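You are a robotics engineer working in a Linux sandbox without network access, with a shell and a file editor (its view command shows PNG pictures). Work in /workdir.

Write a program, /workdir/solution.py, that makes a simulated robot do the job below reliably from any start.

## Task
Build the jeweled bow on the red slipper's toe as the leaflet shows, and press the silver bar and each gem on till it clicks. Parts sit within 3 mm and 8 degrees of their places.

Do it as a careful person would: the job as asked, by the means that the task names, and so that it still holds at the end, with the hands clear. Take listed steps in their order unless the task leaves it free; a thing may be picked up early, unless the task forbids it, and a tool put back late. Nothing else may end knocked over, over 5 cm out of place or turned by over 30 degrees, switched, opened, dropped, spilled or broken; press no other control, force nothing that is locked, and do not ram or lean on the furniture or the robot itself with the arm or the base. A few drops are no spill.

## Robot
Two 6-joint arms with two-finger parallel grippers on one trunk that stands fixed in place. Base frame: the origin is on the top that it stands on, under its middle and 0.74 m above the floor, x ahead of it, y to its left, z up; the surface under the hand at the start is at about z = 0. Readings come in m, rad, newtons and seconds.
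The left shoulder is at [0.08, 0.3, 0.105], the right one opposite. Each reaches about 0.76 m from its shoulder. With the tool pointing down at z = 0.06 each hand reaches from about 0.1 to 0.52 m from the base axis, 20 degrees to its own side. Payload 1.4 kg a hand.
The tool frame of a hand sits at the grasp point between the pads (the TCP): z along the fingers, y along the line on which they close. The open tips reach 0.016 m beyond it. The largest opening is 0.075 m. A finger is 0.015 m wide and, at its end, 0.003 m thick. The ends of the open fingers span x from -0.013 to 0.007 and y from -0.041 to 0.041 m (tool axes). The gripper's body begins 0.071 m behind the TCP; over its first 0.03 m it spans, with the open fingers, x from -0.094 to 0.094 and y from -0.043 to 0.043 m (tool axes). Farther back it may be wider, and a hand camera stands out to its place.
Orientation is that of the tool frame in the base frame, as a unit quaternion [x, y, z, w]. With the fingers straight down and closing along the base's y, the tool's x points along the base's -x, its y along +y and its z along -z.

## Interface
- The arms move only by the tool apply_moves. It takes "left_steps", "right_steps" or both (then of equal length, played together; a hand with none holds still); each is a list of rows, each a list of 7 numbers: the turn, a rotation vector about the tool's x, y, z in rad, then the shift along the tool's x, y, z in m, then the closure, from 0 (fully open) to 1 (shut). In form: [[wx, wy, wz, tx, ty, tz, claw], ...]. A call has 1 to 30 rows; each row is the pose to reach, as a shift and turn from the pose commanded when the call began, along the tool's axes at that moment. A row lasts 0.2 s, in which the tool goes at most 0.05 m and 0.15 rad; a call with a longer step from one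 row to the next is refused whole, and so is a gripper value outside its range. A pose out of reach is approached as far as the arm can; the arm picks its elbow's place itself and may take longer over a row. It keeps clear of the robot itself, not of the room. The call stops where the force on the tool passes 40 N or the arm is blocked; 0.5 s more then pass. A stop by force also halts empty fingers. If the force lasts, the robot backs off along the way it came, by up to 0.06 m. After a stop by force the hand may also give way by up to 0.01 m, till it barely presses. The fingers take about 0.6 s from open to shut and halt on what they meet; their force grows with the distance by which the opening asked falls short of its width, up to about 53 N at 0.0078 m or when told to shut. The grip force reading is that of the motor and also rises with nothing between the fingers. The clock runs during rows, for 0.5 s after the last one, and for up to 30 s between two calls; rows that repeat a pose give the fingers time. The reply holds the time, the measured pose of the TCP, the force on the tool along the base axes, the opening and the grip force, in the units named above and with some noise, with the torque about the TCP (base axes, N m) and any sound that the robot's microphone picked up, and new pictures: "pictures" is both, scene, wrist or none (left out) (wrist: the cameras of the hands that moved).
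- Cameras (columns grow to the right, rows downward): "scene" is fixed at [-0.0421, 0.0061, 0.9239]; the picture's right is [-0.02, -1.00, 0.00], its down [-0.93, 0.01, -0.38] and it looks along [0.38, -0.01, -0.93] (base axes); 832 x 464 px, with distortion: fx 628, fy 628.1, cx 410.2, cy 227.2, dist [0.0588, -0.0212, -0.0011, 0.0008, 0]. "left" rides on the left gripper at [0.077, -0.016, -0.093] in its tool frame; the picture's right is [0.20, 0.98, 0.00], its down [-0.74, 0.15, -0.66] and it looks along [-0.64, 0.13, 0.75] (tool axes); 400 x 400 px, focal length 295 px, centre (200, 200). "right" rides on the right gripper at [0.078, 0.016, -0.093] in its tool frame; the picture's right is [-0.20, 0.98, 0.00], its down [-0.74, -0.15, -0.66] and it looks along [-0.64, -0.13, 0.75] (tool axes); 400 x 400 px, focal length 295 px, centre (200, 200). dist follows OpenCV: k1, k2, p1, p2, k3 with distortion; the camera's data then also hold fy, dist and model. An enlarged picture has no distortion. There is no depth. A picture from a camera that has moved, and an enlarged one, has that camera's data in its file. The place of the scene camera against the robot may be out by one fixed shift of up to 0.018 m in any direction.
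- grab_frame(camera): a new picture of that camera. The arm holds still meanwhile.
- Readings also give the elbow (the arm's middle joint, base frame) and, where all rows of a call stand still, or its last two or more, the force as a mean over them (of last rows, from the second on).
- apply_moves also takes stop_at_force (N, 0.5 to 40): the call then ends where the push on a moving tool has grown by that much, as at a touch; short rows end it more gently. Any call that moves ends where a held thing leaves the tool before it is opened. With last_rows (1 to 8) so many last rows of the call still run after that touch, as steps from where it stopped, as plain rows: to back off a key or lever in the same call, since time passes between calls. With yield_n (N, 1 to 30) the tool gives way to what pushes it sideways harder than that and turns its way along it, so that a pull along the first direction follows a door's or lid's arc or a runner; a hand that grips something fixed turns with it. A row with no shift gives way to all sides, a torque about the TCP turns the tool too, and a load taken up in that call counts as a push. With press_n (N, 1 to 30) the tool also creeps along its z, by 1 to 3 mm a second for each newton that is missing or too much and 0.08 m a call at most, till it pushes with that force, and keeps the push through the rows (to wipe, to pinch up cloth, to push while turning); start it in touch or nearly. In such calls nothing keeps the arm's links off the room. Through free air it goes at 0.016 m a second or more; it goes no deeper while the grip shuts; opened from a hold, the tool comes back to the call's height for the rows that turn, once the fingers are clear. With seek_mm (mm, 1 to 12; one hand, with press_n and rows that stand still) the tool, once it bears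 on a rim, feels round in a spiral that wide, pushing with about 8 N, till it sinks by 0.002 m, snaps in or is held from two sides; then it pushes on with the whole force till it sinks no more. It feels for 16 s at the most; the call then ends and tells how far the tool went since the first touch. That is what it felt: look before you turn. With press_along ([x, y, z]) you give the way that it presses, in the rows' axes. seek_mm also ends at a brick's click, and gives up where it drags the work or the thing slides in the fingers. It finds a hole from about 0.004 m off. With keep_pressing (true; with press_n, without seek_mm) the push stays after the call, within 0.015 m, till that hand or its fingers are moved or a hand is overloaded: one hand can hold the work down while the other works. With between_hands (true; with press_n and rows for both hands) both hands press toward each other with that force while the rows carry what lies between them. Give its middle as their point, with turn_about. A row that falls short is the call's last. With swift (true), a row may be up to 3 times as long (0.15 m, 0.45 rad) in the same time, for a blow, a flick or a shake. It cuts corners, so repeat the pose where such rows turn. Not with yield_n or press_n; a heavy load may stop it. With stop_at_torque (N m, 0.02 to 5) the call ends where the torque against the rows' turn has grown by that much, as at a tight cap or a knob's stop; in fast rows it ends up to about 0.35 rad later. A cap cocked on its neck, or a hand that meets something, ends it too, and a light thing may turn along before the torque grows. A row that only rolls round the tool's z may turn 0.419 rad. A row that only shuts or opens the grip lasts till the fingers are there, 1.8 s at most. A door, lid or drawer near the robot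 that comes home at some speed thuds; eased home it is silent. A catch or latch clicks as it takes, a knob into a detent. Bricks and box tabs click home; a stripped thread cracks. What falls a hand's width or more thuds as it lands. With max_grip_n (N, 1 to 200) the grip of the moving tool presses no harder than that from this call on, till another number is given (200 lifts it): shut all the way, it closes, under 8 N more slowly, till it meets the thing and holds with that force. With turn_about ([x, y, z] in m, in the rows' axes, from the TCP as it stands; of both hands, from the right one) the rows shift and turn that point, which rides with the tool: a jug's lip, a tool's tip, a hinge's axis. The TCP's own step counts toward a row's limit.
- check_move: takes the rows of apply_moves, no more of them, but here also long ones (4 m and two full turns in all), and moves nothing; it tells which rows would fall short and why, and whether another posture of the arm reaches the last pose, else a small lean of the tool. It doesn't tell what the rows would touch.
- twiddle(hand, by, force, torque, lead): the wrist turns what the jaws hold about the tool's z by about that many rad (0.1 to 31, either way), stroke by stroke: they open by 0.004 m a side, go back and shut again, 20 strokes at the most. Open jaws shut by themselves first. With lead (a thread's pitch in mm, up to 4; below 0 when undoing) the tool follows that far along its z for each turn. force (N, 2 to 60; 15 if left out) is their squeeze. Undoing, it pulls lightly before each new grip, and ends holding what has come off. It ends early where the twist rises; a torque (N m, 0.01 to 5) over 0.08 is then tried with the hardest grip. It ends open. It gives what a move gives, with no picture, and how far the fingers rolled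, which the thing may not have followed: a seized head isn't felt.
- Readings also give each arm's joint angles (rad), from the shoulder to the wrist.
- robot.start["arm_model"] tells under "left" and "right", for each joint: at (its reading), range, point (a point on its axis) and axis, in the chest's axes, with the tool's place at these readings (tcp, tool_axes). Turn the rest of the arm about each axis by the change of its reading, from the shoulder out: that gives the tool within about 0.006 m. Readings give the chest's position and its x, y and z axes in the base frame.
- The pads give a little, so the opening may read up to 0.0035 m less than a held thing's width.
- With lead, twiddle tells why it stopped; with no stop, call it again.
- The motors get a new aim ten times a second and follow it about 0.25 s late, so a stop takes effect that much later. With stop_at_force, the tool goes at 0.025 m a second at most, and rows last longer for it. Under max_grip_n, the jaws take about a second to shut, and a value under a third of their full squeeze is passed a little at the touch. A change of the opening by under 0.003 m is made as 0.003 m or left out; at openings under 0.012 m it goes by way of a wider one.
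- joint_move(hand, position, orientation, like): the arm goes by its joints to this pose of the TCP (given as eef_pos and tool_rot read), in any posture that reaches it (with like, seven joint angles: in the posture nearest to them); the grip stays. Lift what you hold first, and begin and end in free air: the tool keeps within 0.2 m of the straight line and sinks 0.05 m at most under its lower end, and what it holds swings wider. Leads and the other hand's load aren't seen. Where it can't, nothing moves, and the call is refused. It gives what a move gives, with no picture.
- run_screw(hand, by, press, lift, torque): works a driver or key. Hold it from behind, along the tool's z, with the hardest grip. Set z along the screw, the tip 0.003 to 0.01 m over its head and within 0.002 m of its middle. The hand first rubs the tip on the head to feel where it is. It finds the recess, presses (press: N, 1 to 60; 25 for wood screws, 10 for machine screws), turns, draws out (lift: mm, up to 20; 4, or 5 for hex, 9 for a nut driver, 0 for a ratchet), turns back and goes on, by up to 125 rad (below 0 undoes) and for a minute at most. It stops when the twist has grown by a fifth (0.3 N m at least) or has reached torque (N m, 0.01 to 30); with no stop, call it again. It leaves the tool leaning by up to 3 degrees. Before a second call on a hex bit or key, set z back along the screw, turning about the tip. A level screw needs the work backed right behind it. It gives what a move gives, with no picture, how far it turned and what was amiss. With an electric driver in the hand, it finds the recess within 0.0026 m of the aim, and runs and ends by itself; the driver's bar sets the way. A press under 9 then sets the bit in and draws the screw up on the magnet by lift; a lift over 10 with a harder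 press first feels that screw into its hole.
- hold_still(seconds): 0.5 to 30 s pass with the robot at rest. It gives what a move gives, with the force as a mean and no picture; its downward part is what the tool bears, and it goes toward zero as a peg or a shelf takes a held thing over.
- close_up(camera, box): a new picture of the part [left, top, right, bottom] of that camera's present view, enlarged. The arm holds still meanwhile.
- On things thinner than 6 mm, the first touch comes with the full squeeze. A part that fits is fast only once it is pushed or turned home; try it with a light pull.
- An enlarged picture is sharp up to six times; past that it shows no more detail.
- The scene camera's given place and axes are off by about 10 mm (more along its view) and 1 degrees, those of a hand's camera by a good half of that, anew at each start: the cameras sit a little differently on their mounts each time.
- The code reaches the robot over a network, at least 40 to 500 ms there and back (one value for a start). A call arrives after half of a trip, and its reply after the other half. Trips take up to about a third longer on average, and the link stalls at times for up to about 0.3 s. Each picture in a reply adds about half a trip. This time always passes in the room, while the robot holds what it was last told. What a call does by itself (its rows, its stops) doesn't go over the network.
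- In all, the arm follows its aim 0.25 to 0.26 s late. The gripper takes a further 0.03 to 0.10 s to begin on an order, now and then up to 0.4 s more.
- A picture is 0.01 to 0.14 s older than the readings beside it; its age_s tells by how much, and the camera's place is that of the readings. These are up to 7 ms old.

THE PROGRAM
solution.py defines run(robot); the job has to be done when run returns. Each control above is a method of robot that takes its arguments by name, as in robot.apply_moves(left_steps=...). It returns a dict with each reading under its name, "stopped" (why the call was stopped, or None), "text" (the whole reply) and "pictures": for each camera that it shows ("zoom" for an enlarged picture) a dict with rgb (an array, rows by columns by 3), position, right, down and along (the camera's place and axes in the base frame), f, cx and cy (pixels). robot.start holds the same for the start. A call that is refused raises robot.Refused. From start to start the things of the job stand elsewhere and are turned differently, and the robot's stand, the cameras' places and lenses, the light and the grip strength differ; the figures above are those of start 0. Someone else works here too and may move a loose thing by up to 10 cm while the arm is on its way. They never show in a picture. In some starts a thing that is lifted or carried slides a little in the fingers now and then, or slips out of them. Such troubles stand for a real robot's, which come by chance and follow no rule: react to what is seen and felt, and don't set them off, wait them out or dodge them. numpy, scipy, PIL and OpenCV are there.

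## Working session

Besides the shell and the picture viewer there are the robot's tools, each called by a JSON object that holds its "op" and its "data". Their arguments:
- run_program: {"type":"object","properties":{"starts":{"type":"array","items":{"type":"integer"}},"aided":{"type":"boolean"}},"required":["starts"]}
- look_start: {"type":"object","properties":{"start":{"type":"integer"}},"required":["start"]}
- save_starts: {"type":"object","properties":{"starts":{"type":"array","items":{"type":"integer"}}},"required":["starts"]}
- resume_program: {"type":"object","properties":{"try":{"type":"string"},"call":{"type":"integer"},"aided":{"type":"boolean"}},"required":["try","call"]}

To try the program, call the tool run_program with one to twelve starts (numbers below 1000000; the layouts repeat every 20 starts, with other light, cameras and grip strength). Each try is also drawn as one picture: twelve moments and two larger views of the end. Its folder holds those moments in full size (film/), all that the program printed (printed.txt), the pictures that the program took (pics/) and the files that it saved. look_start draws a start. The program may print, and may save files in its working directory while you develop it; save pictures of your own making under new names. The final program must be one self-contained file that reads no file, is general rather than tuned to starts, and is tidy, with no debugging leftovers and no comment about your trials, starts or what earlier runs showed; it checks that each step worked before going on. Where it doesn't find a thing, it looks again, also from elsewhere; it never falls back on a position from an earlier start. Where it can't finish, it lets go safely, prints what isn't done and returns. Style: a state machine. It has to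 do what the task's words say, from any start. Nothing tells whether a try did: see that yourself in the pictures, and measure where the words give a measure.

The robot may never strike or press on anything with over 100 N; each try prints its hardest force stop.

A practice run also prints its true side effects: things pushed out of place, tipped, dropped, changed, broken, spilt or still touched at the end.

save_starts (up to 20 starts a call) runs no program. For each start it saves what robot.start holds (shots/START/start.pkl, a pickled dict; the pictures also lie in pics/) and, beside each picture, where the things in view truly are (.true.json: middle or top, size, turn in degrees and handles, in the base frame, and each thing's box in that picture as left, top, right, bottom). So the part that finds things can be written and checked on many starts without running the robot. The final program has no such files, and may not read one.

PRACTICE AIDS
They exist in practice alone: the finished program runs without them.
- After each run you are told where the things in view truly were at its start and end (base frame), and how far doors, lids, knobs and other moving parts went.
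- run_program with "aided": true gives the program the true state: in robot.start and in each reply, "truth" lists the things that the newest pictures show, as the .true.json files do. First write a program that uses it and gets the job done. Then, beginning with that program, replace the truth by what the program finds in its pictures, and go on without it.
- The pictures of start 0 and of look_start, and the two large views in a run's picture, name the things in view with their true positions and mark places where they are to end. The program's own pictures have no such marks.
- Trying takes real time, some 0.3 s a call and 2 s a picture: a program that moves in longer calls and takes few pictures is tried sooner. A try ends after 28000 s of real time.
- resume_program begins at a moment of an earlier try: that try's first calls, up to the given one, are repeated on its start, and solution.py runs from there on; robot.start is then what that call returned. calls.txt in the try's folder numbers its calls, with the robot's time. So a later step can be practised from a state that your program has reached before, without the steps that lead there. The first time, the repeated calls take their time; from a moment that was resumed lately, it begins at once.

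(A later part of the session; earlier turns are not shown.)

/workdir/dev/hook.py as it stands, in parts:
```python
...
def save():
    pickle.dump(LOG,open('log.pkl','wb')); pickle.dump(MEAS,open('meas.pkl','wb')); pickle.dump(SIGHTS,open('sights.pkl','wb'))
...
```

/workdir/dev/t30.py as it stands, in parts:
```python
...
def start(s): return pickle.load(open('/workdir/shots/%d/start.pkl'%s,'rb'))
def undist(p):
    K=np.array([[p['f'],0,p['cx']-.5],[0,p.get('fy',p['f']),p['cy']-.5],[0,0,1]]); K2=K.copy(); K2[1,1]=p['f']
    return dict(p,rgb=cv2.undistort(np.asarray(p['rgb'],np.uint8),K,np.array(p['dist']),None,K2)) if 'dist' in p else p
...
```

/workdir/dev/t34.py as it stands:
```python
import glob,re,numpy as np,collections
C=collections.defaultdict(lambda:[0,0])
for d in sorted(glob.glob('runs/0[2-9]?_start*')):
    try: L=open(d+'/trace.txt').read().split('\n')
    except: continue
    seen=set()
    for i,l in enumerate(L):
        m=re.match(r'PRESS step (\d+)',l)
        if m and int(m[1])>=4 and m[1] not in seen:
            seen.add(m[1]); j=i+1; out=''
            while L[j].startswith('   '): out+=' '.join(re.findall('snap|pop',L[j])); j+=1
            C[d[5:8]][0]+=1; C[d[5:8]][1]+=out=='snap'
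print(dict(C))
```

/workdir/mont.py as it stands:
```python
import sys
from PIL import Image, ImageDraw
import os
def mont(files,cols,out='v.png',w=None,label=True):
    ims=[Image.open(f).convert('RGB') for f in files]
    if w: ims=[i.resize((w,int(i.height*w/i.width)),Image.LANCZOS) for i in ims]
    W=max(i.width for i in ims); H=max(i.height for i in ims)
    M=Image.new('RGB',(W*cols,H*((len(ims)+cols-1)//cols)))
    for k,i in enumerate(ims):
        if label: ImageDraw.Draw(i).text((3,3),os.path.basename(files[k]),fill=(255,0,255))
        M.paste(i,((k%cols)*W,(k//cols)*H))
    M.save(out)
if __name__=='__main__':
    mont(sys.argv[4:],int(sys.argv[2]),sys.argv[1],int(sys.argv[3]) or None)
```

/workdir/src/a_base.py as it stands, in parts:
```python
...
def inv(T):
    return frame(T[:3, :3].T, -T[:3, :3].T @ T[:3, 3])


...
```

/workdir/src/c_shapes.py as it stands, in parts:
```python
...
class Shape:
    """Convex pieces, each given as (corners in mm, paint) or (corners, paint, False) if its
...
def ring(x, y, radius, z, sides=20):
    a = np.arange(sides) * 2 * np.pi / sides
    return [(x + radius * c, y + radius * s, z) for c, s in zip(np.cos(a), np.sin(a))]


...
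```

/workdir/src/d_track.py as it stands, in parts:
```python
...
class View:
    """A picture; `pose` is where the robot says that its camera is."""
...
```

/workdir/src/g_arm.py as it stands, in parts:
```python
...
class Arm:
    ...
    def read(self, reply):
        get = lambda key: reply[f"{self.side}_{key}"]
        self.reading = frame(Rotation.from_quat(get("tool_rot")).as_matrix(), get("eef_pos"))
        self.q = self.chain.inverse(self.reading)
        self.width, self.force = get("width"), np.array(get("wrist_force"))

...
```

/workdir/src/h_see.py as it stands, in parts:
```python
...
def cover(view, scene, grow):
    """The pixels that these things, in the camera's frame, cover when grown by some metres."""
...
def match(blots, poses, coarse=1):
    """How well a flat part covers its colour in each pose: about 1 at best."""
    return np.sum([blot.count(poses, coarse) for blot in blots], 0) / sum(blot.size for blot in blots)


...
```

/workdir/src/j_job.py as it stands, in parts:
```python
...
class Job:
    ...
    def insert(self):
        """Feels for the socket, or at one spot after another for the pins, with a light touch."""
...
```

{"op": "run_program", "data": {"starts": [500,501,503,504,505,506,508,511,512,513,515,516]}}

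```text
start 500: the program ran to its end; ended at 495 s after 210 calls; force stops 0; side effects: none; picture: runs/037_start500/film.png
truly, at the start (base frame, m): ribbon tail piece middle [0.295, 0.135, 0.023], turned -90.0 degrees; large bow middle [0.425, 0.2, 0.024], turned -90.0 degrees; small bow middle [0.435, -0.18, 0.023], turned -90.0 degrees; setting bar middle [0.31, 0.23, 0.024], turned 0.0 degrees; square gem middle [0.361, -0.061, 0.018], turned 27.0 degrees; round gem middle [0.225, -0.272, 0.006], turned -150.0 degrees; round gem middle [0.267, -0.159, 0.021], turned 159.0 degrees; round gem middle [0.477, -0.252, 0.018], turned -75.0 degrees; round gem middle [0.471, 0.075, 0.018], turned 159.0 degrees; bow leaflet middle [0.614, 0.104, 0.133], turned -86.0 degrees; flat glitter slipper middle [0.36, 0.01, 0.048], turned -90.0 degrees; bow work board middle [0.36, 0.01, 0.014], turned -90.0 degrees
truly, at the end (base frame, m): ribbon tail piece middle [0.276, 0.01, 0.064], turned -90.0 degrees; large bow middle [0.297, 0.01, 0.07], turned -90.0 degrees; small bow middle [0.296, 0.01, 0.077], turned -90.0 degrees; setting bar middle [0.297, 0.01, 0.085], turned -92.0 degrees; square gem middle [0.297, 0.01, 0.092], turned -2.0 degrees; round gem middle [0.297, 0.029, 0.092], turned -106.0 degrees; round gem middle [0.296, -0.01, 0.092], turned 163.0 degrees; round gem middle [0.295, -0.027, 0.092], turned -77.0 degrees; round gem middle [0.298, 0.047, 0.092], turned -17.0 degrees; flat glitter slipper middle [0.359, 0.009, 0.048], turned -90.0 degrees; bow work board middle [0.36, 0.01, 0.014], turned -90.0 degrees; bow leaflet middle [0.614, 0.104, 0.133], turned -86.0 degrees

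start 501: the program ran to its end; ended at 685 s after 292 calls; force stops 0; side effects: none; picture: runs/037_start501/film.png
truly, at the start (base frame, m): ribbon tail piece middle [0.295, 0.285, 0.023], turned -90.0 degrees; large bow middle [0.425, 0.35, 0.024], turned -90.0 degrees; small bow middle [0.435, -0.03, 0.023], turned -90.0 degrees; setting bar middle [0.31, 0.38, 0.024], turned 0.0 degrees; square gem middle [0.464, 0.072, 0.018], turned -28.0 degrees; round gem middle [0.374, -0.11, 0.018], turned 36.0 degrees; round gem middle [0.256, -0.074, 0.021], turned 160.0 degrees; round gem middle [0.232, -0.037, 0.006], turned -79.0 degrees; round gem middle [0.376, 0.034, 0.018], turned 90.0 degrees; flat glitter slipper middle [0.36, 0.16, 0.048], turned -90.0 degrees; bow work board middle [0.36, 0.16, 0.014], turned -90.0 degrees; bow leaflet middle [0.611, 0.13, 0.133], turned -92.0 degrees
truly, at the end (base frame, m): ribbon tail piece middle [0.279, 0.157, 0.064], turned -89.0 degrees; large bow middle [0.299, 0.157, 0.07], turned 91.0 degrees; small bow middle [0.299, 0.157, 0.077], turned -89.0 degrees; setting bar middle [0.299, 0.157, 0.085], turned -89.0 degrees; square gem middle [0.299, 0.157, 0.092], turned -89.0 degrees; round gem middle [0.299, 0.138, 0.092], turned -14.0 degrees; round gem middle [0.298, 0.177, 0.092], turned 45.0 degrees; round gem middle [0.299, 0.121, 0.092], turned -104.0 degrees; round gem middle [0.298, 0.194, 0.092], turned -105.0 degrees; flat glitter slipper middle [0.361, 0.158, 0.048], turned -89.0 degrees; bow work board middle [0.36, 0.16, 0.014], turned -90.0 degrees; bow leaflet middle [0.611, 0.13, 0.133], turned -92.0 degrees

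start 503: the program ran to its end; ended at 410 s after 177 calls; force stops 0; side effects: none; picture: runs/037_start503/film.png
truly, at the start (base frame, m): ribbon tail piece middle [0.195, 0.435, 0.023], turned -90.0 degrees; large bow middle [0.325, 0.5, 0.024], turned -90.0 degrees; small bow middle [0.335, 0.12, 0.023], turned -90.0 degrees; setting bar middle [0.21, 0.53, 0.024], turned 0.0 degrees; square gem middle [0.242, 0.189, 0.021], turned 122.0 degrees; round gem middle [0.212, 0.069, 0.021], turned 155.0 degrees; round gem middle [0.093, 0.127, 0.006], turned 58.0 degrees; round gem middle [0.3, 0.017, 0.006], turned -155.0 degrees; round gem middle [0.369, 0.381, 0.018], turned -95.0 degrees; bow leaflet middle [0.501, 0.324, 0.133], turned -89.0 degrees; flat glitter slipper middle [0.26, 0.31, 0.048], turned -90.0 degrees; bow work board middle [0.26, 0.31, 0.014], turned -90.0 degrees
truly, at the end (base frame, m): large bow middle [0.199, 0.312, 0.07], turned -92.0 degrees; setting bar middle [0.199, 0.312, 0.085], turned 89.0 degrees; square gem middle [0.199, 0.312, 0.092], turned -91.0 degrees; round gem middle [0.199, 0.332, 0.092], turned -166.0 degrees; round gem middle [0.3, 0.017, 0.006], turned -155.0 degrees; round gem middle [0.369, 0.381, 0.018], turned -95.0 degrees; flat glitter slipper middle [0.261, 0.31, 0.048], turned -92.0 degrees; bow work board middle [0.26, 0.31, 0.014], turned -90.0 degrees; bow leaflet middle [0.501, 0.324, 0.133], turned -89.0 degrees
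Setback: no camera gets near enough
Setback: no camera gets near enough
Setback: no camera gets near enough
Setback: no camera gets near enough
Setback: no camera gets near enough
Setback: no camera gets near enough
Setback: no camera gets near enough
Setback: no camera gets near enough
Setback: no camera gets near enough
Setback: no camera gets near enough
Setback: no camera gets near enough
Not done: the blue gem is not fitted
Not done: the blue gem is not fitted

start 504: the program ran to its end; ended at 618 s after 259 calls; force stops 0; side effects: none; picture: runs/037_start504/film.png
truly, at the start (base frame, m): ribbon tail piece middle [0.295, 0.435, 0.023], turned -90.0 degrees; large bow middle [0.425, 0.5, 0.024], turned -90.0 degrees; small bow middle [0.435, 0.12, 0.023], turned -90.0 degrees; setting bar middle [0.31, 0.53, 0.024], turned 0.0 degrees; square gem middle [0.496, 0.146, 0.006], turned 159.0 degrees; round gem middle [0.231, 0.13, 0.006], turned 45.0 degrees; round gem middle [0.363, 0.036, 0.018], turned -132.0 degrees; round gem middle [0.421, 0.044, 0.018], turned 162.0 degrees; round gem middle [0.404, 0.39, 0.018], turned -85.0 degrees; flat glitter slipper middle [0.36, 0.31, 0.048], turned -90.0 degrees; bow work board middle [0.36, 0.31, 0.014], turned -90.0 degrees
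truly, at the end (base frame, m): ribbon tail piece middle [0.277, 0.31, 0.064], turned -91.0 degrees; large bow middle [0.297, 0.309, 0.07], turned -91.0 degrees; small bow middle [0.297, 0.31, 0.077], turned -90.0 degrees; setting bar middle [0.297, 0.31, 0.085], turned -91.0 degrees; square gem middle [0.297, 0.31, 0.092], turned -91.0 degrees; round gem middle [0.297, 0.329, 0.092], turned -45.0 degrees; round gem middle [0.297, 0.29, 0.092], turned -76.0 degrees; round gem middle [0.296, 0.273, 0.092], turned 164.0 degrees; round gem middle [0.297, 0.347, 0.092], turned 74.0 degrees; flat glitter slipper middle [0.359, 0.31, 0.048], turned -90.0 degrees; bow work board middle [0.36, 0.31, 0.014], turned -90.0 degrees

start 505: the program ran to its end; ended at 611 s after 258 calls; force stops 0; side effects: none; picture: runs/037_start505/film.png
truly, at the start (base frame, m): ribbon tail piece middle [0.245, 0.335, 0.023], turned -90.0 degrees; large bow middle [0.375, 0.4, 0.024], turned -90.0 degrees; small bow middle [0.385, 0.02, 0.023], turned -90.0 degrees; setting bar middle [0.26, 0.43, 0.024], turned 0.0 degrees; square gem middle [0.373, 0.31, 0.018], turned 18.0 degrees; round gem middle [0.327, -0.043, 0.018], turned -29.0 degrees; round gem middle [0.22, 0.119, 0.02], turned -125.0 degrees; round gem middle [0.314, 0.272, 0.018], turned -60.0 degrees; flat glitter slipper middle [0.31, 0.21, 0.048], turned -90.0 degrees; bow work board middle [0.31, 0.21, 0.014], turned -90.0 degrees; bow leaflet middle [0.559, 0.336, 0.133], turned -93.0 degrees
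truly, at the end (base frame, m): ribbon tail piece middle [0.229, 0.212, 0.064], turned -91.0 degrees; large bow middle [0.249, 0.211, 0.07], turned -91.0 degrees; small bow middle [0.249, 0.211, 0.077], turned -91.0 degrees; setting bar middle [0.248, 0.211, 0.085], turned -91.0 degrees; square gem middle [0.248, 0.211, 0.092], turned -90.0 degrees; round gem middle [0.248, 0.191, 0.092], turned 44.0 degrees; round gem middle [0.249, 0.23, 0.092], turned -136.0 degrees; round gem middle [0.248, 0.174, 0.092], turned 164.0 degrees; round gem middle [0.249, 0.248, 0.092], turned 165.0 degrees; flat glitter slipper middle [0.311, 0.21, 0.048], turned -91.0 degrees; bow work board middle [0.31, 0.21, 0.014], turned -90.0 degrees; bow leaflet middle [0.559, 0.336, 0.133], turned -93.0 degrees

start 506: the program ran to its end; ended at 507 s after 222 calls; force stops 0; side effects: none; picture: runs/037_start506/film.png
truly, at the start (base frame, m): ribbon tail piece middle [0.245, 0.185, 0.023], turned -90.0 degrees; large bow middle [0.375, 0.25, 0.024], turned -90.0 degrees; small bow middle [0.385, -0.13, 0.023], turned -90.0 degrees; setting bar middle [0.26, 0.28, 0.024], turned 0.0 degrees; square gem middle [0.368, -0.052, 0.018], turned 178.0 degrees; round gem middle [0.192, -0.126, 0.018], turned -116.0 degrees; round gem middle [0.343, -0.196, 0.018], turned -43.0 degrees; round gem middle [0.182, -0.06, 0.006], turned 98.0 degrees; round gem middle [0.401, 0.167, 0.018], turned 60.0 degrees; bow leaflet middle [0.555, 0.119, 0.133], turned -91.0 degrees; flat glitter slipper middle [0.31, 0.06, 0.048], turned -90.0 degrees; bow work board middle [0.31, 0.06, 0.014], turned -90.0 degrees
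truly, at the end (base frame, m): ribbon tail piece middle [0.229, 0.061, 0.064], turned -90.0 degrees; large bow middle [0.249, 0.061, 0.07], turned 90.0 degrees; small bow middle [0.249, 0.061, 0.077], turned -90.0 degrees; setting bar middle [0.249, 0.06, 0.085], turned -90.0 degrees; square gem middle [0.249, 0.06, 0.092], turned 179.0 degrees; round gem middle [0.249, 0.041, 0.092], turned -45.0 degrees; round gem middle [0.249, 0.08, 0.092], turned 15.0 degrees; round gem middle [0.249, 0.023, 0.092], turned 105.0 degrees; round gem middle [0.249, 0.097, 0.092], turned 15.0 degrees; flat glitter slipper middle [0.311, 0.06, 0.048], turned -91.0 degrees; bow work board middle [0.31, 0.06, 0.014], turned -90.0 degrees; bow leaflet middle [0.555, 0.119, 0.133], turned -91.0 degrees

start 508: the program ran to its end; ended at 631 s after 249 calls; force stops 0; side effects: none; picture: runs/037_start508/film.png
truly, at the start (base frame, m): ribbon tail piece middle [0.195, 0.435, 0.023], turned -90.0 degrees; large bow middle [0.325, 0.5, 0.024], turned -90.0 degrees; small bow middle [0.335, 0.12, 0.023], turned -90.0 degrees; setting bar middle [0.21, 0.53, 0.024], turned 0.0 degrees; square gem middle [0.407, 0.121, 0.006], turned 12.0 degrees; round gem middle [0.272, 0.04, 0.018], turned 137.0 degrees; round gem middle [0.163, 0.085, 0.021], turned 157.0 degrees; round gem middle [0.18, 0.235, 0.018], turned -137.0 degrees; round gem middle [0.289, 0.243, 0.018], turned 135.0 degrees; bow leaflet middle [0.517, 0.297, 0.133], turned -91.0 degrees; flat glitter slipper middle [0.26, 0.31, 0.048], turned -90.0 degrees; bow work board middle [0.26, 0.31, 0.014], turned -90.0 degrees
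truly, at the end (base frame, m): ribbon tail piece middle [0.179, 0.312, 0.064], turned -91.0 degrees; large bow middle [0.199, 0.312, 0.07], turned -91.0 degrees; small bow middle [0.199, 0.312, 0.077], turned 89.0 degrees; setting bar middle [0.199, 0.312, 0.085], turned 89.0 degrees; square gem middle [0.199, 0.312, 0.092], turned 180.0 degrees; round gem middle [0.199, 0.331, 0.092], turned -16.0 degrees; round gem middle [0.199, 0.292, 0.092], turned 44.0 degrees; round gem middle [0.199, 0.275, 0.092], turned -136.0 degrees; flat glitter slipper middle [0.261, 0.311, 0.048], turned -91.0 degrees; bow work board middle [0.26, 0.31, 0.014], turned -90.0 degrees; bow leaflet middle [0.518, 0.297, 0.133], turned -91.0 degrees

start 511: the program ran to its end; ended at 544 s after 228 calls; force stops 0; side effects: none; picture: runs/037_start511/film.png
truly, at the start (base frame, m): ribbon tail piece middle [0.245, 0.435, 0.023], turned -90.0 degrees; large bow middle [0.375, 0.5, 0.024], turned -90.0 degrees; small bow middle [0.385, 0.12, 0.023], turned -90.0 degrees; setting bar middle [0.26, 0.53, 0.024], turned 0.0 degrees; square gem middle [0.326, 0.171, 0.019], turned -40.0 degrees; round gem middle [0.211, 0.134, 0.021], turned 93.0 degrees; round gem middle [0.207, 0.227, 0.018], turned -169.0 degrees; round gem middle [0.199, 0.098, 0.02], turned 102.0 degrees; round gem middle [0.367, 0.214, 0.018], turned -11.0 degrees; flat glitter slipper middle [0.31, 0.31, 0.048], turned -90.0 degrees; bow work board middle [0.31, 0.31, 0.014], turned -90.0 degrees
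truly, at the end (base frame, m): ribbon tail piece middle [0.229, 0.308, 0.064], turned -89.0 degrees; large bow middle [0.249, 0.308, 0.07], turned -89.0 degrees; small bow middle [0.249, 0.309, 0.077], turned -90.0 degrees; setting bar middle [0.249, 0.309, 0.085], turned -90.0 degrees; square gem middle [0.249, 0.309, 0.092], turned 0.0 degrees; round gem middle [0.249, 0.328, 0.092], turned -134.0 degrees; round gem middle [0.249, 0.289, 0.092], turned -135.0 degrees; round gem middle [0.249, 0.272, 0.092], turned 135.0 degrees; round gem middle [0.249, 0.346, 0.092], turned 166.0 degrees; flat glitter slipper middle [0.311, 0.309, 0.048], turned -90.0 degrees; bow work board middle [0.31, 0.31, 0.014], turned -90.0 degrees

start 512: the program ran to its end; ended at 545 s after 213 calls; force stops 0; side effects: none; picture: runs/037_start512/film.png
truly, at the start (base frame, m): ribbon tail piece middle [0.245, 0.435, 0.023], turned -90.0 degrees; large bow middle [0.375, 0.5, 0.024], turned -90.0 degrees; small bow middle [0.385, 0.12, 0.023], turned -90.0 degrees; setting bar middle [0.26, 0.53, 0.024], turned 0.0 degrees; square gem middle [0.362, 0.211, 0.018], turned -93.0 degrees; round gem middle [0.219, 0.134, 0.021], turned 55.0 degrees; round gem middle [0.179, 0.075, 0.006], turned -68.0 degrees; round gem middle [0.215, 0.044, 0.018], turned 5.0 degrees; round gem middle [0.312, 0.183, 0.021], turned 132.0 degrees; flat glitter slipper middle [0.31, 0.31, 0.048], turned -90.0 degrees; bow work board middle [0.31, 0.31, 0.014], turned -90.0 degrees; bow leaflet middle [0.559, 0.264, 0.133], turned -87.0 degrees
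truly, at the end (base frame, m): ribbon tail piece middle [0.233, 0.307, 0.064], turned -89.0 degrees; large bow middle [0.253, 0.307, 0.07], turned -89.0 degrees; small bow middle [0.253, 0.307, 0.077], turned -89.0 degrees; setting bar middle [0.253, 0.307, 0.085], turned -89.0 degrees; square gem middle [0.253, 0.307, 0.092], turned -89.0 degrees; round gem middle [0.253, 0.288, 0.092], turned -75.0 degrees; round gem middle [0.252, 0.327, 0.092], turned -165.0 degrees; round gem middle [0.252, 0.344, 0.092], turned -44.0 degrees; round gem middle [0.253, 0.27, 0.092], turned -15.0 degrees; flat glitter slipper middle [0.315, 0.308, 0.048], turned -89.0 degrees; bow work board middle [0.31, 0.31, 0.014], turned -90.0 degrees; bow leaflet middle [0.559, 0.264, 0.133], turned -87.0 degrees

start 513: the program ran to its end; ended at 696 s after 283 calls; force stops 0; side effects: none; picture: runs/037_start513/film.png
truly, at the start (base frame, m): ribbon tail piece middle [0.295, 0.335, 0.023], turned -90.0 degrees; large bow middle [0.425, 0.4, 0.024], turned -90.0 degrees; small bow middle [0.435, 0.02, 0.023], turned -90.0 degrees; setting bar middle [0.31, 0.43, 0.024], turned 0.0 degrees; square gem middle [0.351, 0.031, 0.021], turned 41.0 degrees; round gem middle [0.389, -0.025, 0.018], turned -8.0 degrees; round gem middle [0.402, -0.129, 0.006], turned 6.0 degrees; round gem middle [0.225, -0.061, 0.006], turned 57.0 degrees; round gem middle [0.511, 0.123, 0.007], turned 127.0 degrees; flat glitter slipper middle [0.36, 0.21, 0.048], turned -90.0 degrees; bow work board middle [0.36, 0.21, 0.014], turned -90.0 degrees; bow leaflet middle [0.615, 0.158, 0.133], turned -91.0 degrees
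truly, at the end (base frame, m): ribbon tail piece middle [0.277, 0.212, 0.064], turned -91.0 degrees; large bow middle [0.297, 0.211, 0.07], turned -91.0 degrees; small bow middle [0.297, 0.211, 0.077], turned -91.0 degrees; setting bar middle [0.298, 0.212, 0.085], turned -92.0 degrees; square gem middle [0.298, 0.212, 0.092], turned -92.0 degrees; round gem middle [0.297, 0.192, 0.092], turned -167.0 degrees; round gem middle [0.298, 0.231, 0.092], turned -17.0 degrees; round gem middle [0.299, 0.249, 0.092], turned 134.0 degrees; round gem middle [0.296, 0.175, 0.092], turned -47.0 degrees; flat glitter slipper middle [0.36, 0.211, 0.048], turned -91.0 degrees; bow work board middle [0.36, 0.21, 0.014], turned -90.0 degrees; bow leaflet middle [0.615, 0.158, 0.133], turned -91.0 degrees
Setback: the hand did not get the red gem

start 515: the program ran to its end; ended at 804 s after 333 calls; force stops 0; side effects: none; picture: runs/037_start515/film.png
truly, at the start (base frame, m): ribbon tail piece middle [0.245, 0.435, 0.023], turned -90.0 degrees; large bow middle [0.375, 0.5, 0.024], turned -90.0 degrees; small bow middle [0.385, 0.12, 0.023], turned -90.0 degrees; setting bar middle [0.26, 0.53, 0.024], turned 0.0 degrees; square gem middle [0.458, 0.251, 0.006], turned 177.0 degrees; round gem middle [0.201, 0.178, 0.02], turned -109.0 degrees; round gem middle [0.211, 0.219, 0.02], turned -82.0 degrees; round gem middle [0.237, 0.107, 0.021], turned -109.0 degrees; round gem middle [0.451, 0.481, 0.006], turned 75.0 degrees; flat glitter slipper middle [0.31, 0.31, 0.048], turned -90.0 degrees; bow work board middle [0.31, 0.31, 0.014], turned -90.0 degrees
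truly, at the end (base frame, m): ribbon tail piece middle [0.23, 0.308, 0.064], turned -91.0 degrees; large bow middle [0.249, 0.308, 0.07], turned -91.0 degrees; small bow middle [0.25, 0.308, 0.077], turned -91.0 degrees; setting bar middle [0.249, 0.308, 0.085], turned -90.0 degrees; square gem middle [0.249, 0.308, 0.092], turned 1.0 degrees; round gem middle [0.249, 0.289, 0.092], turned 166.0 degrees; round gem middle [0.249, 0.328, 0.092], turned 45.0 degrees; round gem middle [0.249, 0.271, 0.092], turned 105.0 degrees; round gem middle [0.249, 0.345, 0.092], turned 76.0 degrees; flat glitter slipper middle [0.311, 0.308, 0.048], turned -90.0 degrees; bow work board middle [0.31, 0.31, 0.014], turned -90.0 degrees

start 516: the program ran to its end; ended at 457 s after 202 calls; force stops 0; side effects: none; picture: runs/037_start516/film.png
truly, at the start (base frame, m): ribbon tail piece middle [0.195, 0.385, 0.023], turned -90.0 degrees; large bow middle [0.325, 0.45, 0.024], turned -90.0 degrees; small bow middle [0.335, 0.07, 0.023], turned -90.0 degrees; setting bar middle [0.21, 0.48, 0.024], turned 0.0 degrees; square gem middle [0.234, 0.128, 0.021], turned 143.0 degrees; round gem middle [0.148, 0.005, 0.018], turned 55.0 degrees; round gem middle [0.165, 0.058, 0.021], turned 165.0 degrees; round gem middle [0.322, -0.003, 0.018], turned -25.0 degrees; round gem middle [0.249, 0.349, 0.018], turned -149.0 degrees; flat glitter slipper middle [0.26, 0.26, 0.048], turned -90.0 degrees; bow work board middle [0.26, 0.26, 0.014], turned -90.0 degrees
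truly, at the end (base frame, m): ribbon tail piece middle [0.179, 0.258, 0.064], turned -89.0 degrees; large bow middle [0.199, 0.258, 0.07], turned 91.0 degrees; small bow middle [0.199, 0.258, 0.077], turned -89.0 degrees; setting bar middle [0.199, 0.258, 0.085], turned -90.0 degrees; square gem middle [0.199, 0.258, 0.092], turned 90.0 degrees; round gem middle [0.199, 0.277, 0.092], turned -105.0 degrees; round gem middle [0.199, 0.238, 0.092], turned -136.0 degrees; round gem middle [0.199, 0.221, 0.092], turned -16.0 degrees; round gem middle [0.199, 0.295, 0.092], turned 165.0 degrees; flat glitter slipper middle [0.261, 0.258, 0.048], turned -90.0 degrees; bow work board middle [0.26, 0.26, 0.014], turned -90.0 degrees
```

```bash
cd /workdir && grep -n -B40 -m1 '!!' runs/037_start503/trace.txt | cut -c1-165; tail -22 runs/037_start503/trace.txt | cut -c1-165; python3 dev/t34.py
```

```text
196-     push #129 [-0.29  1.13 -3.25  0.49  0.28  0.1 ] F [ 0.7  1.3 16.4] w 12.2  snap
197-     push #130 [-0.21  0.88 -1.48  0.41 -0.12  0.27] F [-0.7 -2.3 -0.3] w 12.2  
198-RELEASE step 5 #130 t 302
199-   line #132 l to [-62.08  22.83 131.4 ] off [-1.21 -0.45 -3.09  0.    0.15 -0.08] F [-1.3 -1.1 -2.2] w 21.2 
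200-LOCATE step 6 #132 t 304
201-   travel #133 l to [-168.52 -184.71   73.94] off [-0.34 -2.53  2.16 -0.48  0.45 -0.13] F [ 1.5  0.6 -0.7] w 50.2 
202-   look o044 left 0.98 245 moved [-0.28  0.28 -0.3  -0.09  0.09  0.15] 
203-   gem_pose green gem 1 mid [-166.9  -183.29    6.25] tilt 0 az 0 miss 0.23 lead 0.43
204-   thing o045 green gem 0.86 151 moved [-0.06 -0.1   0.   -0.03  0.02 -0.08] at [-166.95 -183.39    6.25] tilt 0 yaw 27
205-THINK step 6 #134 t 311
206-   plan left cost 1.1 tool x [ 0.74  0.67 -0.  ] z [-0. -0. -1.] open 24 seat x [0.02 1.   0.  ] 2.0s
207-APPROACH step 6 #134 t 311
208-   travel #136 l to [-166.95 -183.38   50.8 ] off [ 1.69 -1.8   2.34 -0.46 -0.8   0.74] F [ 1.1 -0.7  1.8] w 23.2 
209-   look o046 left 1.00 250 moved [ 0.17  0.26  0.59 -0.03 -0.    0.14] 
210-   gem_pose green gem 2 mid [-167.01 -183.42    6.51] tilt 0 az 0 miss 0.22 lead 0.42
211-   thing o047 green gem 0.87 159 moved [-0.03 -0.1   0.    0.02 -0.01  0.36] at [-167.04 -183.52    6.25] tilt 0 yaw 28
212-PICK step 6 #138 t 323
213-   settle #139 l to [-167.04 -183.53   32.8 ] off [-0.05 -1.35 -0.4   0.07  0.09  0.05] F [-0.6  0.9  0.1] w 23.2 
214-   settle #140 l to [-167.04 -183.53   20.8 ] off [ 0.44  0.59 -0.9   0.11 -0.02 -0.2 ] F [ 0.7 -0.2 -0.5] w 23.2 
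215-   line #142 l to [-167.04 -183.53   50.8 ] off [ 0.31  1.58 -4.42  0.73 -0.04 -0.1 ] F [ 0.7 -0.2 -2.2] w 12.2 
216-BRING step 6 #142 t 333
217-   travel #143 l to [-62.91 -15.59 130.  ] off [-1.24 -1.04 -3.1   0.01  0.37  0.28] F [-0.4 -1.7 -2.4] w 12.2 
218-ALIGN step 6 #143 t 338
219-   settle #144 l to [-62.91 -15.59 115.  ] off [ 0.07  0.16  0.46 -0.19 -0.15  0.1 ] F [ 0.9 -0.7 -0.1] w 12.2 
220-   look o048 left 0.98 246 moved [-0.34 -0.63 -0.7  -0.12 -0.07 -0.09] 
221-   held o049 0.77 131 moved [-0.59  0.14 -0.19 -0.3  -0.27  0.06] at [-1.42  0.14 19.81]
222-   stack o050 0.74 170 plate [-61.65   1.82  -0.96]
223-INSERT step 6 #146 t 341
224-   settle #147 l to [-62.   -16.28 109.81] off [ 0.32  0.09 -0.56 -0.03 -0.12  0.16] F [-0.9 -0.5 -0.9] w 12.2 
225-   settle #148 l to [-62.   -16.28 105.81] off [ 0.24 -0.3   0.25 -0.19 -0.12  0.16] F [-0.1 -1.6  0.5] w 12.2 
226-PRESS step 6 #148 t 348
227-     push #149 [ 0.2  -0.82 -1.   -0.33 -0.05  0.01] F [ 0.2 -2.6 11.8] w 12.2  
228-     push #150 [-0.34 -1.76 -3.23 -0.72  0.36 -0.09] F [ 2.  -0.4 16.6] w 12.2  snap
229-     push #151 [-0.04 -0.48 -1.3  -0.33 -0.05 -0.1 ] F [-0.2 -2.9  2.5] w 12.2  
230-RELEASE step 6 #151 t 353
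231-   line #153 l to [-61.89 -16.55 129.32] off [-1.2   0.94 -2.96  0.09  0.02  0.08] F [-2.  -0.9 -2.2] w 21.2 
232-LOCATE step 7 #153 t 356
233-   travel #155 l to [-179.87 -289.95   54.89] off [ 3.45 -0.08  2.91 -0.5  -1.07 -0.16] F [-0.2  0.1  0.7] w 50.2 
234-   look o051 left 1.00 31 moved [ 1.08 -0.06  0.49 -0.14 -0.03 -0.  ] 
235-   thing o052 blue gem 0.21 19 moved [-1.45 -0.1   0.01  0.   -0.    4.45] at [-253.98 -300.99    6.26] tilt 0 yaw 4
236:  !! Trouble('no camera gets near enough')
   travel #173 l to [-179.87 -289.95   54.89] off [ 0.82  0.94  0.71 -0.26 -0.82 -0.26] F [0.6 0.7 1. ] w 50.2 
   look o069 left 1.00 20 moved [-0.01  0.   -0.    0.    0.   -0.  ] NOT LOCATED
   thing o070 blue gem 0.23 17 moved [-1.3   0.55  0.01  0.   -0.    3.14] at [-252.45 -299.1     6.26] tilt 0 yaw 3
  !! Trouble('no camera gets near enough')
RECOVER step 7 #174 t 400
LOCATE step 7 #174 t 400
   travel #175 l to [-179.87 -289.95   54.89] off [ 0.71  1.04  0.61 -0.26 -0.82 -0.26] F [0.9 0.  0.2] w 50.2 
   look o071 left 1.00 19 moved [-0.01  0.   -0.    0.    0.   -0.  ] NOT LOCATED
   thing o072 blue gem 0.25 19 moved [-1.19  0.44  0.01  0.   -0.    6.78] at [-252.26 -298.61    6.26] tilt 0 yaw 7
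  !! Trouble('no camera gets near enough')
FINISH step 7 #176 t 404
   travel #177 l to [ 42.07 -13.92 194.36] off [-0.35 -2.62 -2.63 -0.52  0.56 -0.17] F [ 0.8 -1.6 -1.6] w 50.2 
ribbon True [-81.65   2.15  64.5 ]
large bow True [-61.65   1.82  70.5 ]
small bow True [-61.65   1.82  77.  ]
silver bar True [-61.65   1.82  84.  ]
red gem True [-61.65   1.82  91.75]
green gem True [-61.33  21.21  91.75]
green gem True [-61.98 -17.58  91.75]
blue gem False [-226.34 -298.15    6.  ]
blue gem False [  39.6  -291.97    6.  ]
END step 7 calls 177 pics 73 t 410.4 cpu 48 real 568
{'020': [30, 25], '021': [60, 54], '022': [17, 17], '026': [20, 16], '027': [59, 54], '028': [55, 49], '036': [30, 28], '037': [58, 53]}
```

```bash
cd /workdir/runs/037_start503; head -8 trace.txt | cut -c1-150; ls pics | head -8; ls pics | tail -22 | tr '\n' ' '; python3 ../../mont.py ../../a.png 2 700 pics/005_zoom.png o051* o052*
```

```text
SURVEY step 0 #0 t 0
   noticed red gem [ -18.98 -123.59   20.9 ]
   noticed green gem [ -49.34 -241.38   20.9 ]
   noticed green gem [-167.66 -184.01    6.  ]
   noticed blue gem [-226.34 -298.15    6.  ]
   noticed blue gem [  38.49 -293.28    6.  ]
INSPECT step 0 #4 t 6
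   travel #7 l to [-92.17  62.49 158.78] off [ 3.54 -0.2   2.36 -0.01 -0.52 -0.53] F [ 1.8 -0.4  2.5] w 49.6 
000_left.json
000_left.png
000_right.json
000_right.png
000_scene.json
000_scene.png
001_zoom.json
001_zoom.png
204_zoom.json 204_zoom.png 205_left.json 205_left.png 206_zoom.json 206_zoom.png 207_left.json 207_left.png 208_zoom.json 208_zoom.png 209_left.json 209_left.png 210_zoom.json 210_zoom.png 211_left.json 211_left.png 212_zoom.json 212_zoom.png 213_left.json 213_left.png 214_zoom.json 214_zoom.png 
```

View /workdir/a.png

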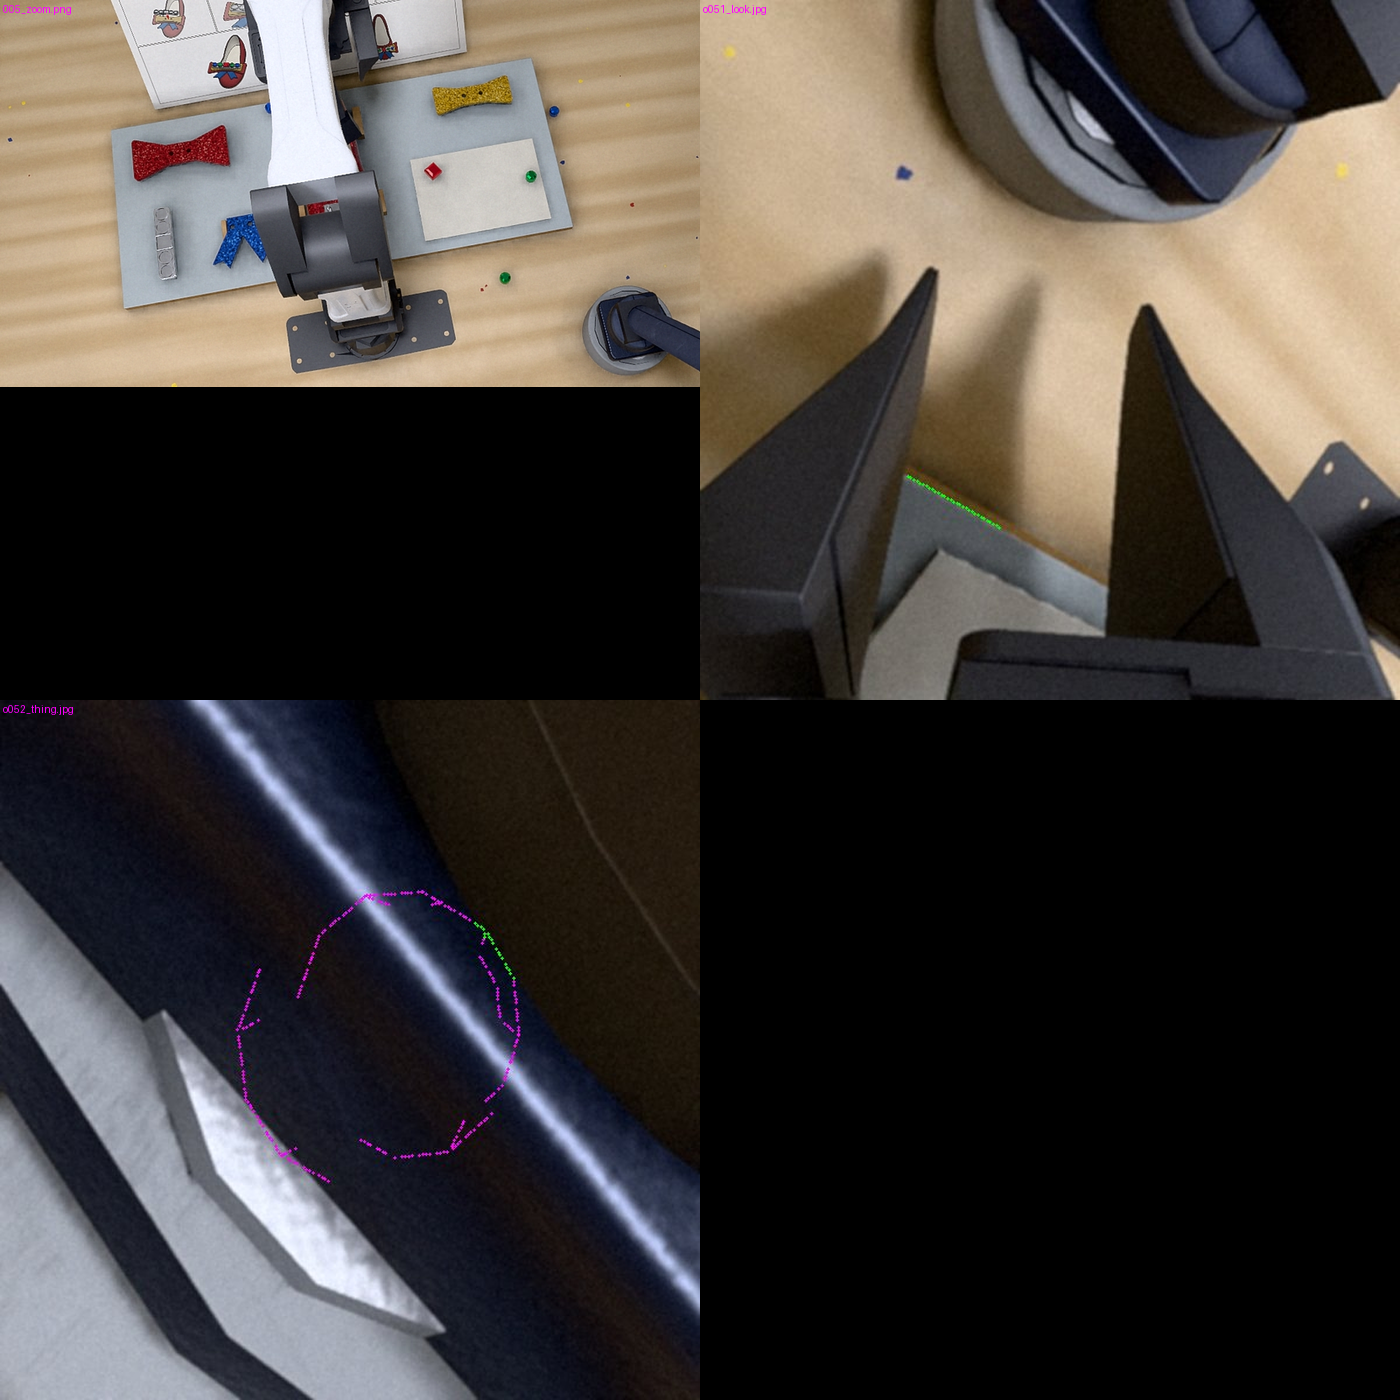

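```bash
cd /workdir && cat > dev/t35.py <<'EOF'
import sys; sys.path.insert(0,'/workdir/dev')
from t30 import *
POST=Shape([(ring(0,0,62,0)+ring(0,0,62,40)+ring(-60,0,45,400),'other',False),(ring(-60,0,45,400)+ring(-150,0,45,800),'other',False)])
for k,s in enumerate([1019,1002,1027,1092,1049,1110,1103,1076,1116,1109,1013,1000]):
    v=View(undist(start(s)['pictures']['scene'])); m=cover(v,[(POST,inv(v.pose))],0); im=v.rgb.astype(np.uint8).copy()
    cv2.drawContours(im,cv2.findContours(m.astype(np.uint8),cv2.RETR_EXTERNAL,cv2.CHAIN_APPROX_NONE)[0],-1,(255,0,255),1); Image.fromarray(im).save('/tmp/p%02d.png'%k)
EOF
python3 dev/t35.py; python3 mont.py a.png 3 560 /tmp/p??.png
cat > dev/t36.py <<'EOF'
import glob,re,sys,numpy as np
for d in sorted(glob.glob('runs/%s_start*'%sys.argv[1])):
    L=open(d+'/trace.txt').read().split('\n')
    for i,l in enumerate(L):
        m=re.match(r'PRESS step (\d+)',l)
        if m and int(m[1])>=4:
            j=i+1; out=''
            while L[j].startswith('   '): out+=' '.join(re.findall('snap|pop',L[j])); j+=1
            k=i-1
            while L[k].startswith('   '): k-=1
            offs=[('f' if 'feel' in x else 's')+str(np.array(re.findall(r'\[(.*?)\]',x)[0 if 'feel' in x else 1].split(),float)[:3].round(1)) for x in L[k+1:i]]
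            if out!='snap' or len(sys.argv)>2 or offs[-1][0]=='f': print(d[5:],m[1],*offs,out or 'none',L[j].split()[0],[x.split()[0] for x in L[j+1:j+12] if x[:1].isupper()][:3])
EOF
python3 dev/t36.py 037
```

```text
037_start500 5 s[ 1.  -0.2  1.9] s[-0.6  0.2  0.1] s[0.  1.6 1. ] f[ 0.8  0.6 -1.5] snap RELEASE ['LOCATE', 'THINK', 'APPROACH']
037_start500 7 s[0.5 0.4 1. ] s[ 0.  -0.5  1.1] f[-0.3 -1.  -1.4] snap RELEASE ['LOCATE']
037_start501 4 s[-0.2 -0.4 -0.5] s[ 0.2 -0.   1.2] f[ 0.2  0.  -0.8] snap RELEASE ['LOCATE', 'THINK', 'APPROACH']
037_start501 5 s[-0.2  0.2  0. ] s[ 0.4 -1.2  1.8] f[ 1.  -0.5 -0.3] none EXAMINE ['INSERT', 'PRESS']
037_start501 6 s[-0.1  0.2  0.3] s[ 0.4 -0.6  0.5] none EXAMINE ['RELEASE', 'CHECK', 'TAMP']
037_start501 7 s[-0.3 -0.2 -0.6] s[ 0.4 -0.3  1.4] f[ 0.5  0.7 -0.5] snap RELEASE ['LOCATE', 'THINK', 'APPROACH']
037_start501 8 s[ 0.4  0.3 -0.6] s[0.5 0.4 0.3] none EXAMINE ['RELEASE', 'FINISH']
037_start503 4 s[ 0.1  0.4 -0.8] s[ 0.7 -0.   1.1] f[ 1.   0.5 -0.9] snap RELEASE ['LOCATE', 'THINK', 'APPROACH']
037_start504 5 s[ 0.  -1.2 -0.1] s[ 0.3 -0.3 -0.2] s[0.6 0.  1.6] f[ 0.4  0.4 -1.1] snap RELEASE ['LOCATE', 'THINK', 'APPROACH']
037_start505 5 s[-0.6  0.5 -1. ] s[ 1.7 -0.5  2.3] f[1.5 0.7 0.2] none EXAMINE ['INSERT', 'PRESS', 'RELEASE']
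037_start506 4 s[ 0.  -0.3 -0.8] s[ 0.4 -0.2  1.2] f[-0.1 -0.3 -1.2] snap RELEASE ['LOCATE', 'THINK', 'APPROACH']
037_start506 7 s[ 0.3 -0.   0.1] s[0.5 0.2 1.1] f[ 0.6  0.3 -1.2] snap RELEASE ['LOCATE', 'THINK', 'APPROACH']
037_start506 8 s[ 1.2 -0.3  0.4] s[ 0.3 -1.7 -0.3] s[-0.2  0.8  1. ] f[-1.2  0.6 -1.9] snap RELEASE ['FINISH']
037_start508 4 s[ 0.5 -0.1  0.6] s[ 1.9 -0.7  2.4] f[ 1.2 -0.2  0.3] none EXAMINE ['RELEASE', 'CHECK', 'TAMP']
037_start511 4 s[-0.7  0.5 -0.1] s[ 0.3 -0.3  1.1] f[ 0.5  0.6 -1.1] snap RELEASE ['LOCATE', 'THINK', 'APPROACH']
037_start511 5 s[-0.3  0.7 -0.1] s[-0.1 -0.1  1. ] f[-0.1  1.  -1. ] snap RELEASE ['LOCATE', 'THINK', 'APPROACH']
037_start511 8 s[-0.5 -0.7  0.2] s[0.3 0.2 1.2] f[ 0.2 -0.6 -0.8] snap RELEASE ['FINISH']
037_start513 5 s[ 0.5 -0.1  0.1] s[ 0.2 -0.4  1. ] f[ 0.3 -0.1 -1.2] snap RELEASE ['LOCATE', 'THINK', 'APPROACH']
037_start513 8 s[-0.3  0.8  0.3] s[-0.4  0.3  1.4] f[-0.2 -0.6 -0.9] snap RELEASE ['FINISH']
037_start515 4 s[-0.6 -0.9 -0. ] s[-0.7 -0.7 -0.1] s[ 2.2 -0.2  2.4] f[ 0.7 -0.2 -1. ] snap RELEASE ['LOCATE']
037_start515 6 s[1.3 0.3 0.6] s[-1.4 -0.3 -1.2] s[ 0.1 -1.   1.1] f[ 0.  -1.  -1.3] snap RELEASE ['LOCATE', 'THINK', 'APPROACH']
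037_start515 7 s[1.3 0.1 0.2] s[ 0.4 -0.4 -0.2] s[1.2 0.2 1.3] f[ 1.7  0.7 -1.6] snap RELEASE ['LOCATE', 'THINK', 'APPROACH']
037_start516 4 s[-0.4 -0.4 -1. ] s[0.2 0.2 1.2] f[ 0.1 -1.4 -1.2] snap RELEASE ['LOCATE', 'THINK', 'APPROACH']
```

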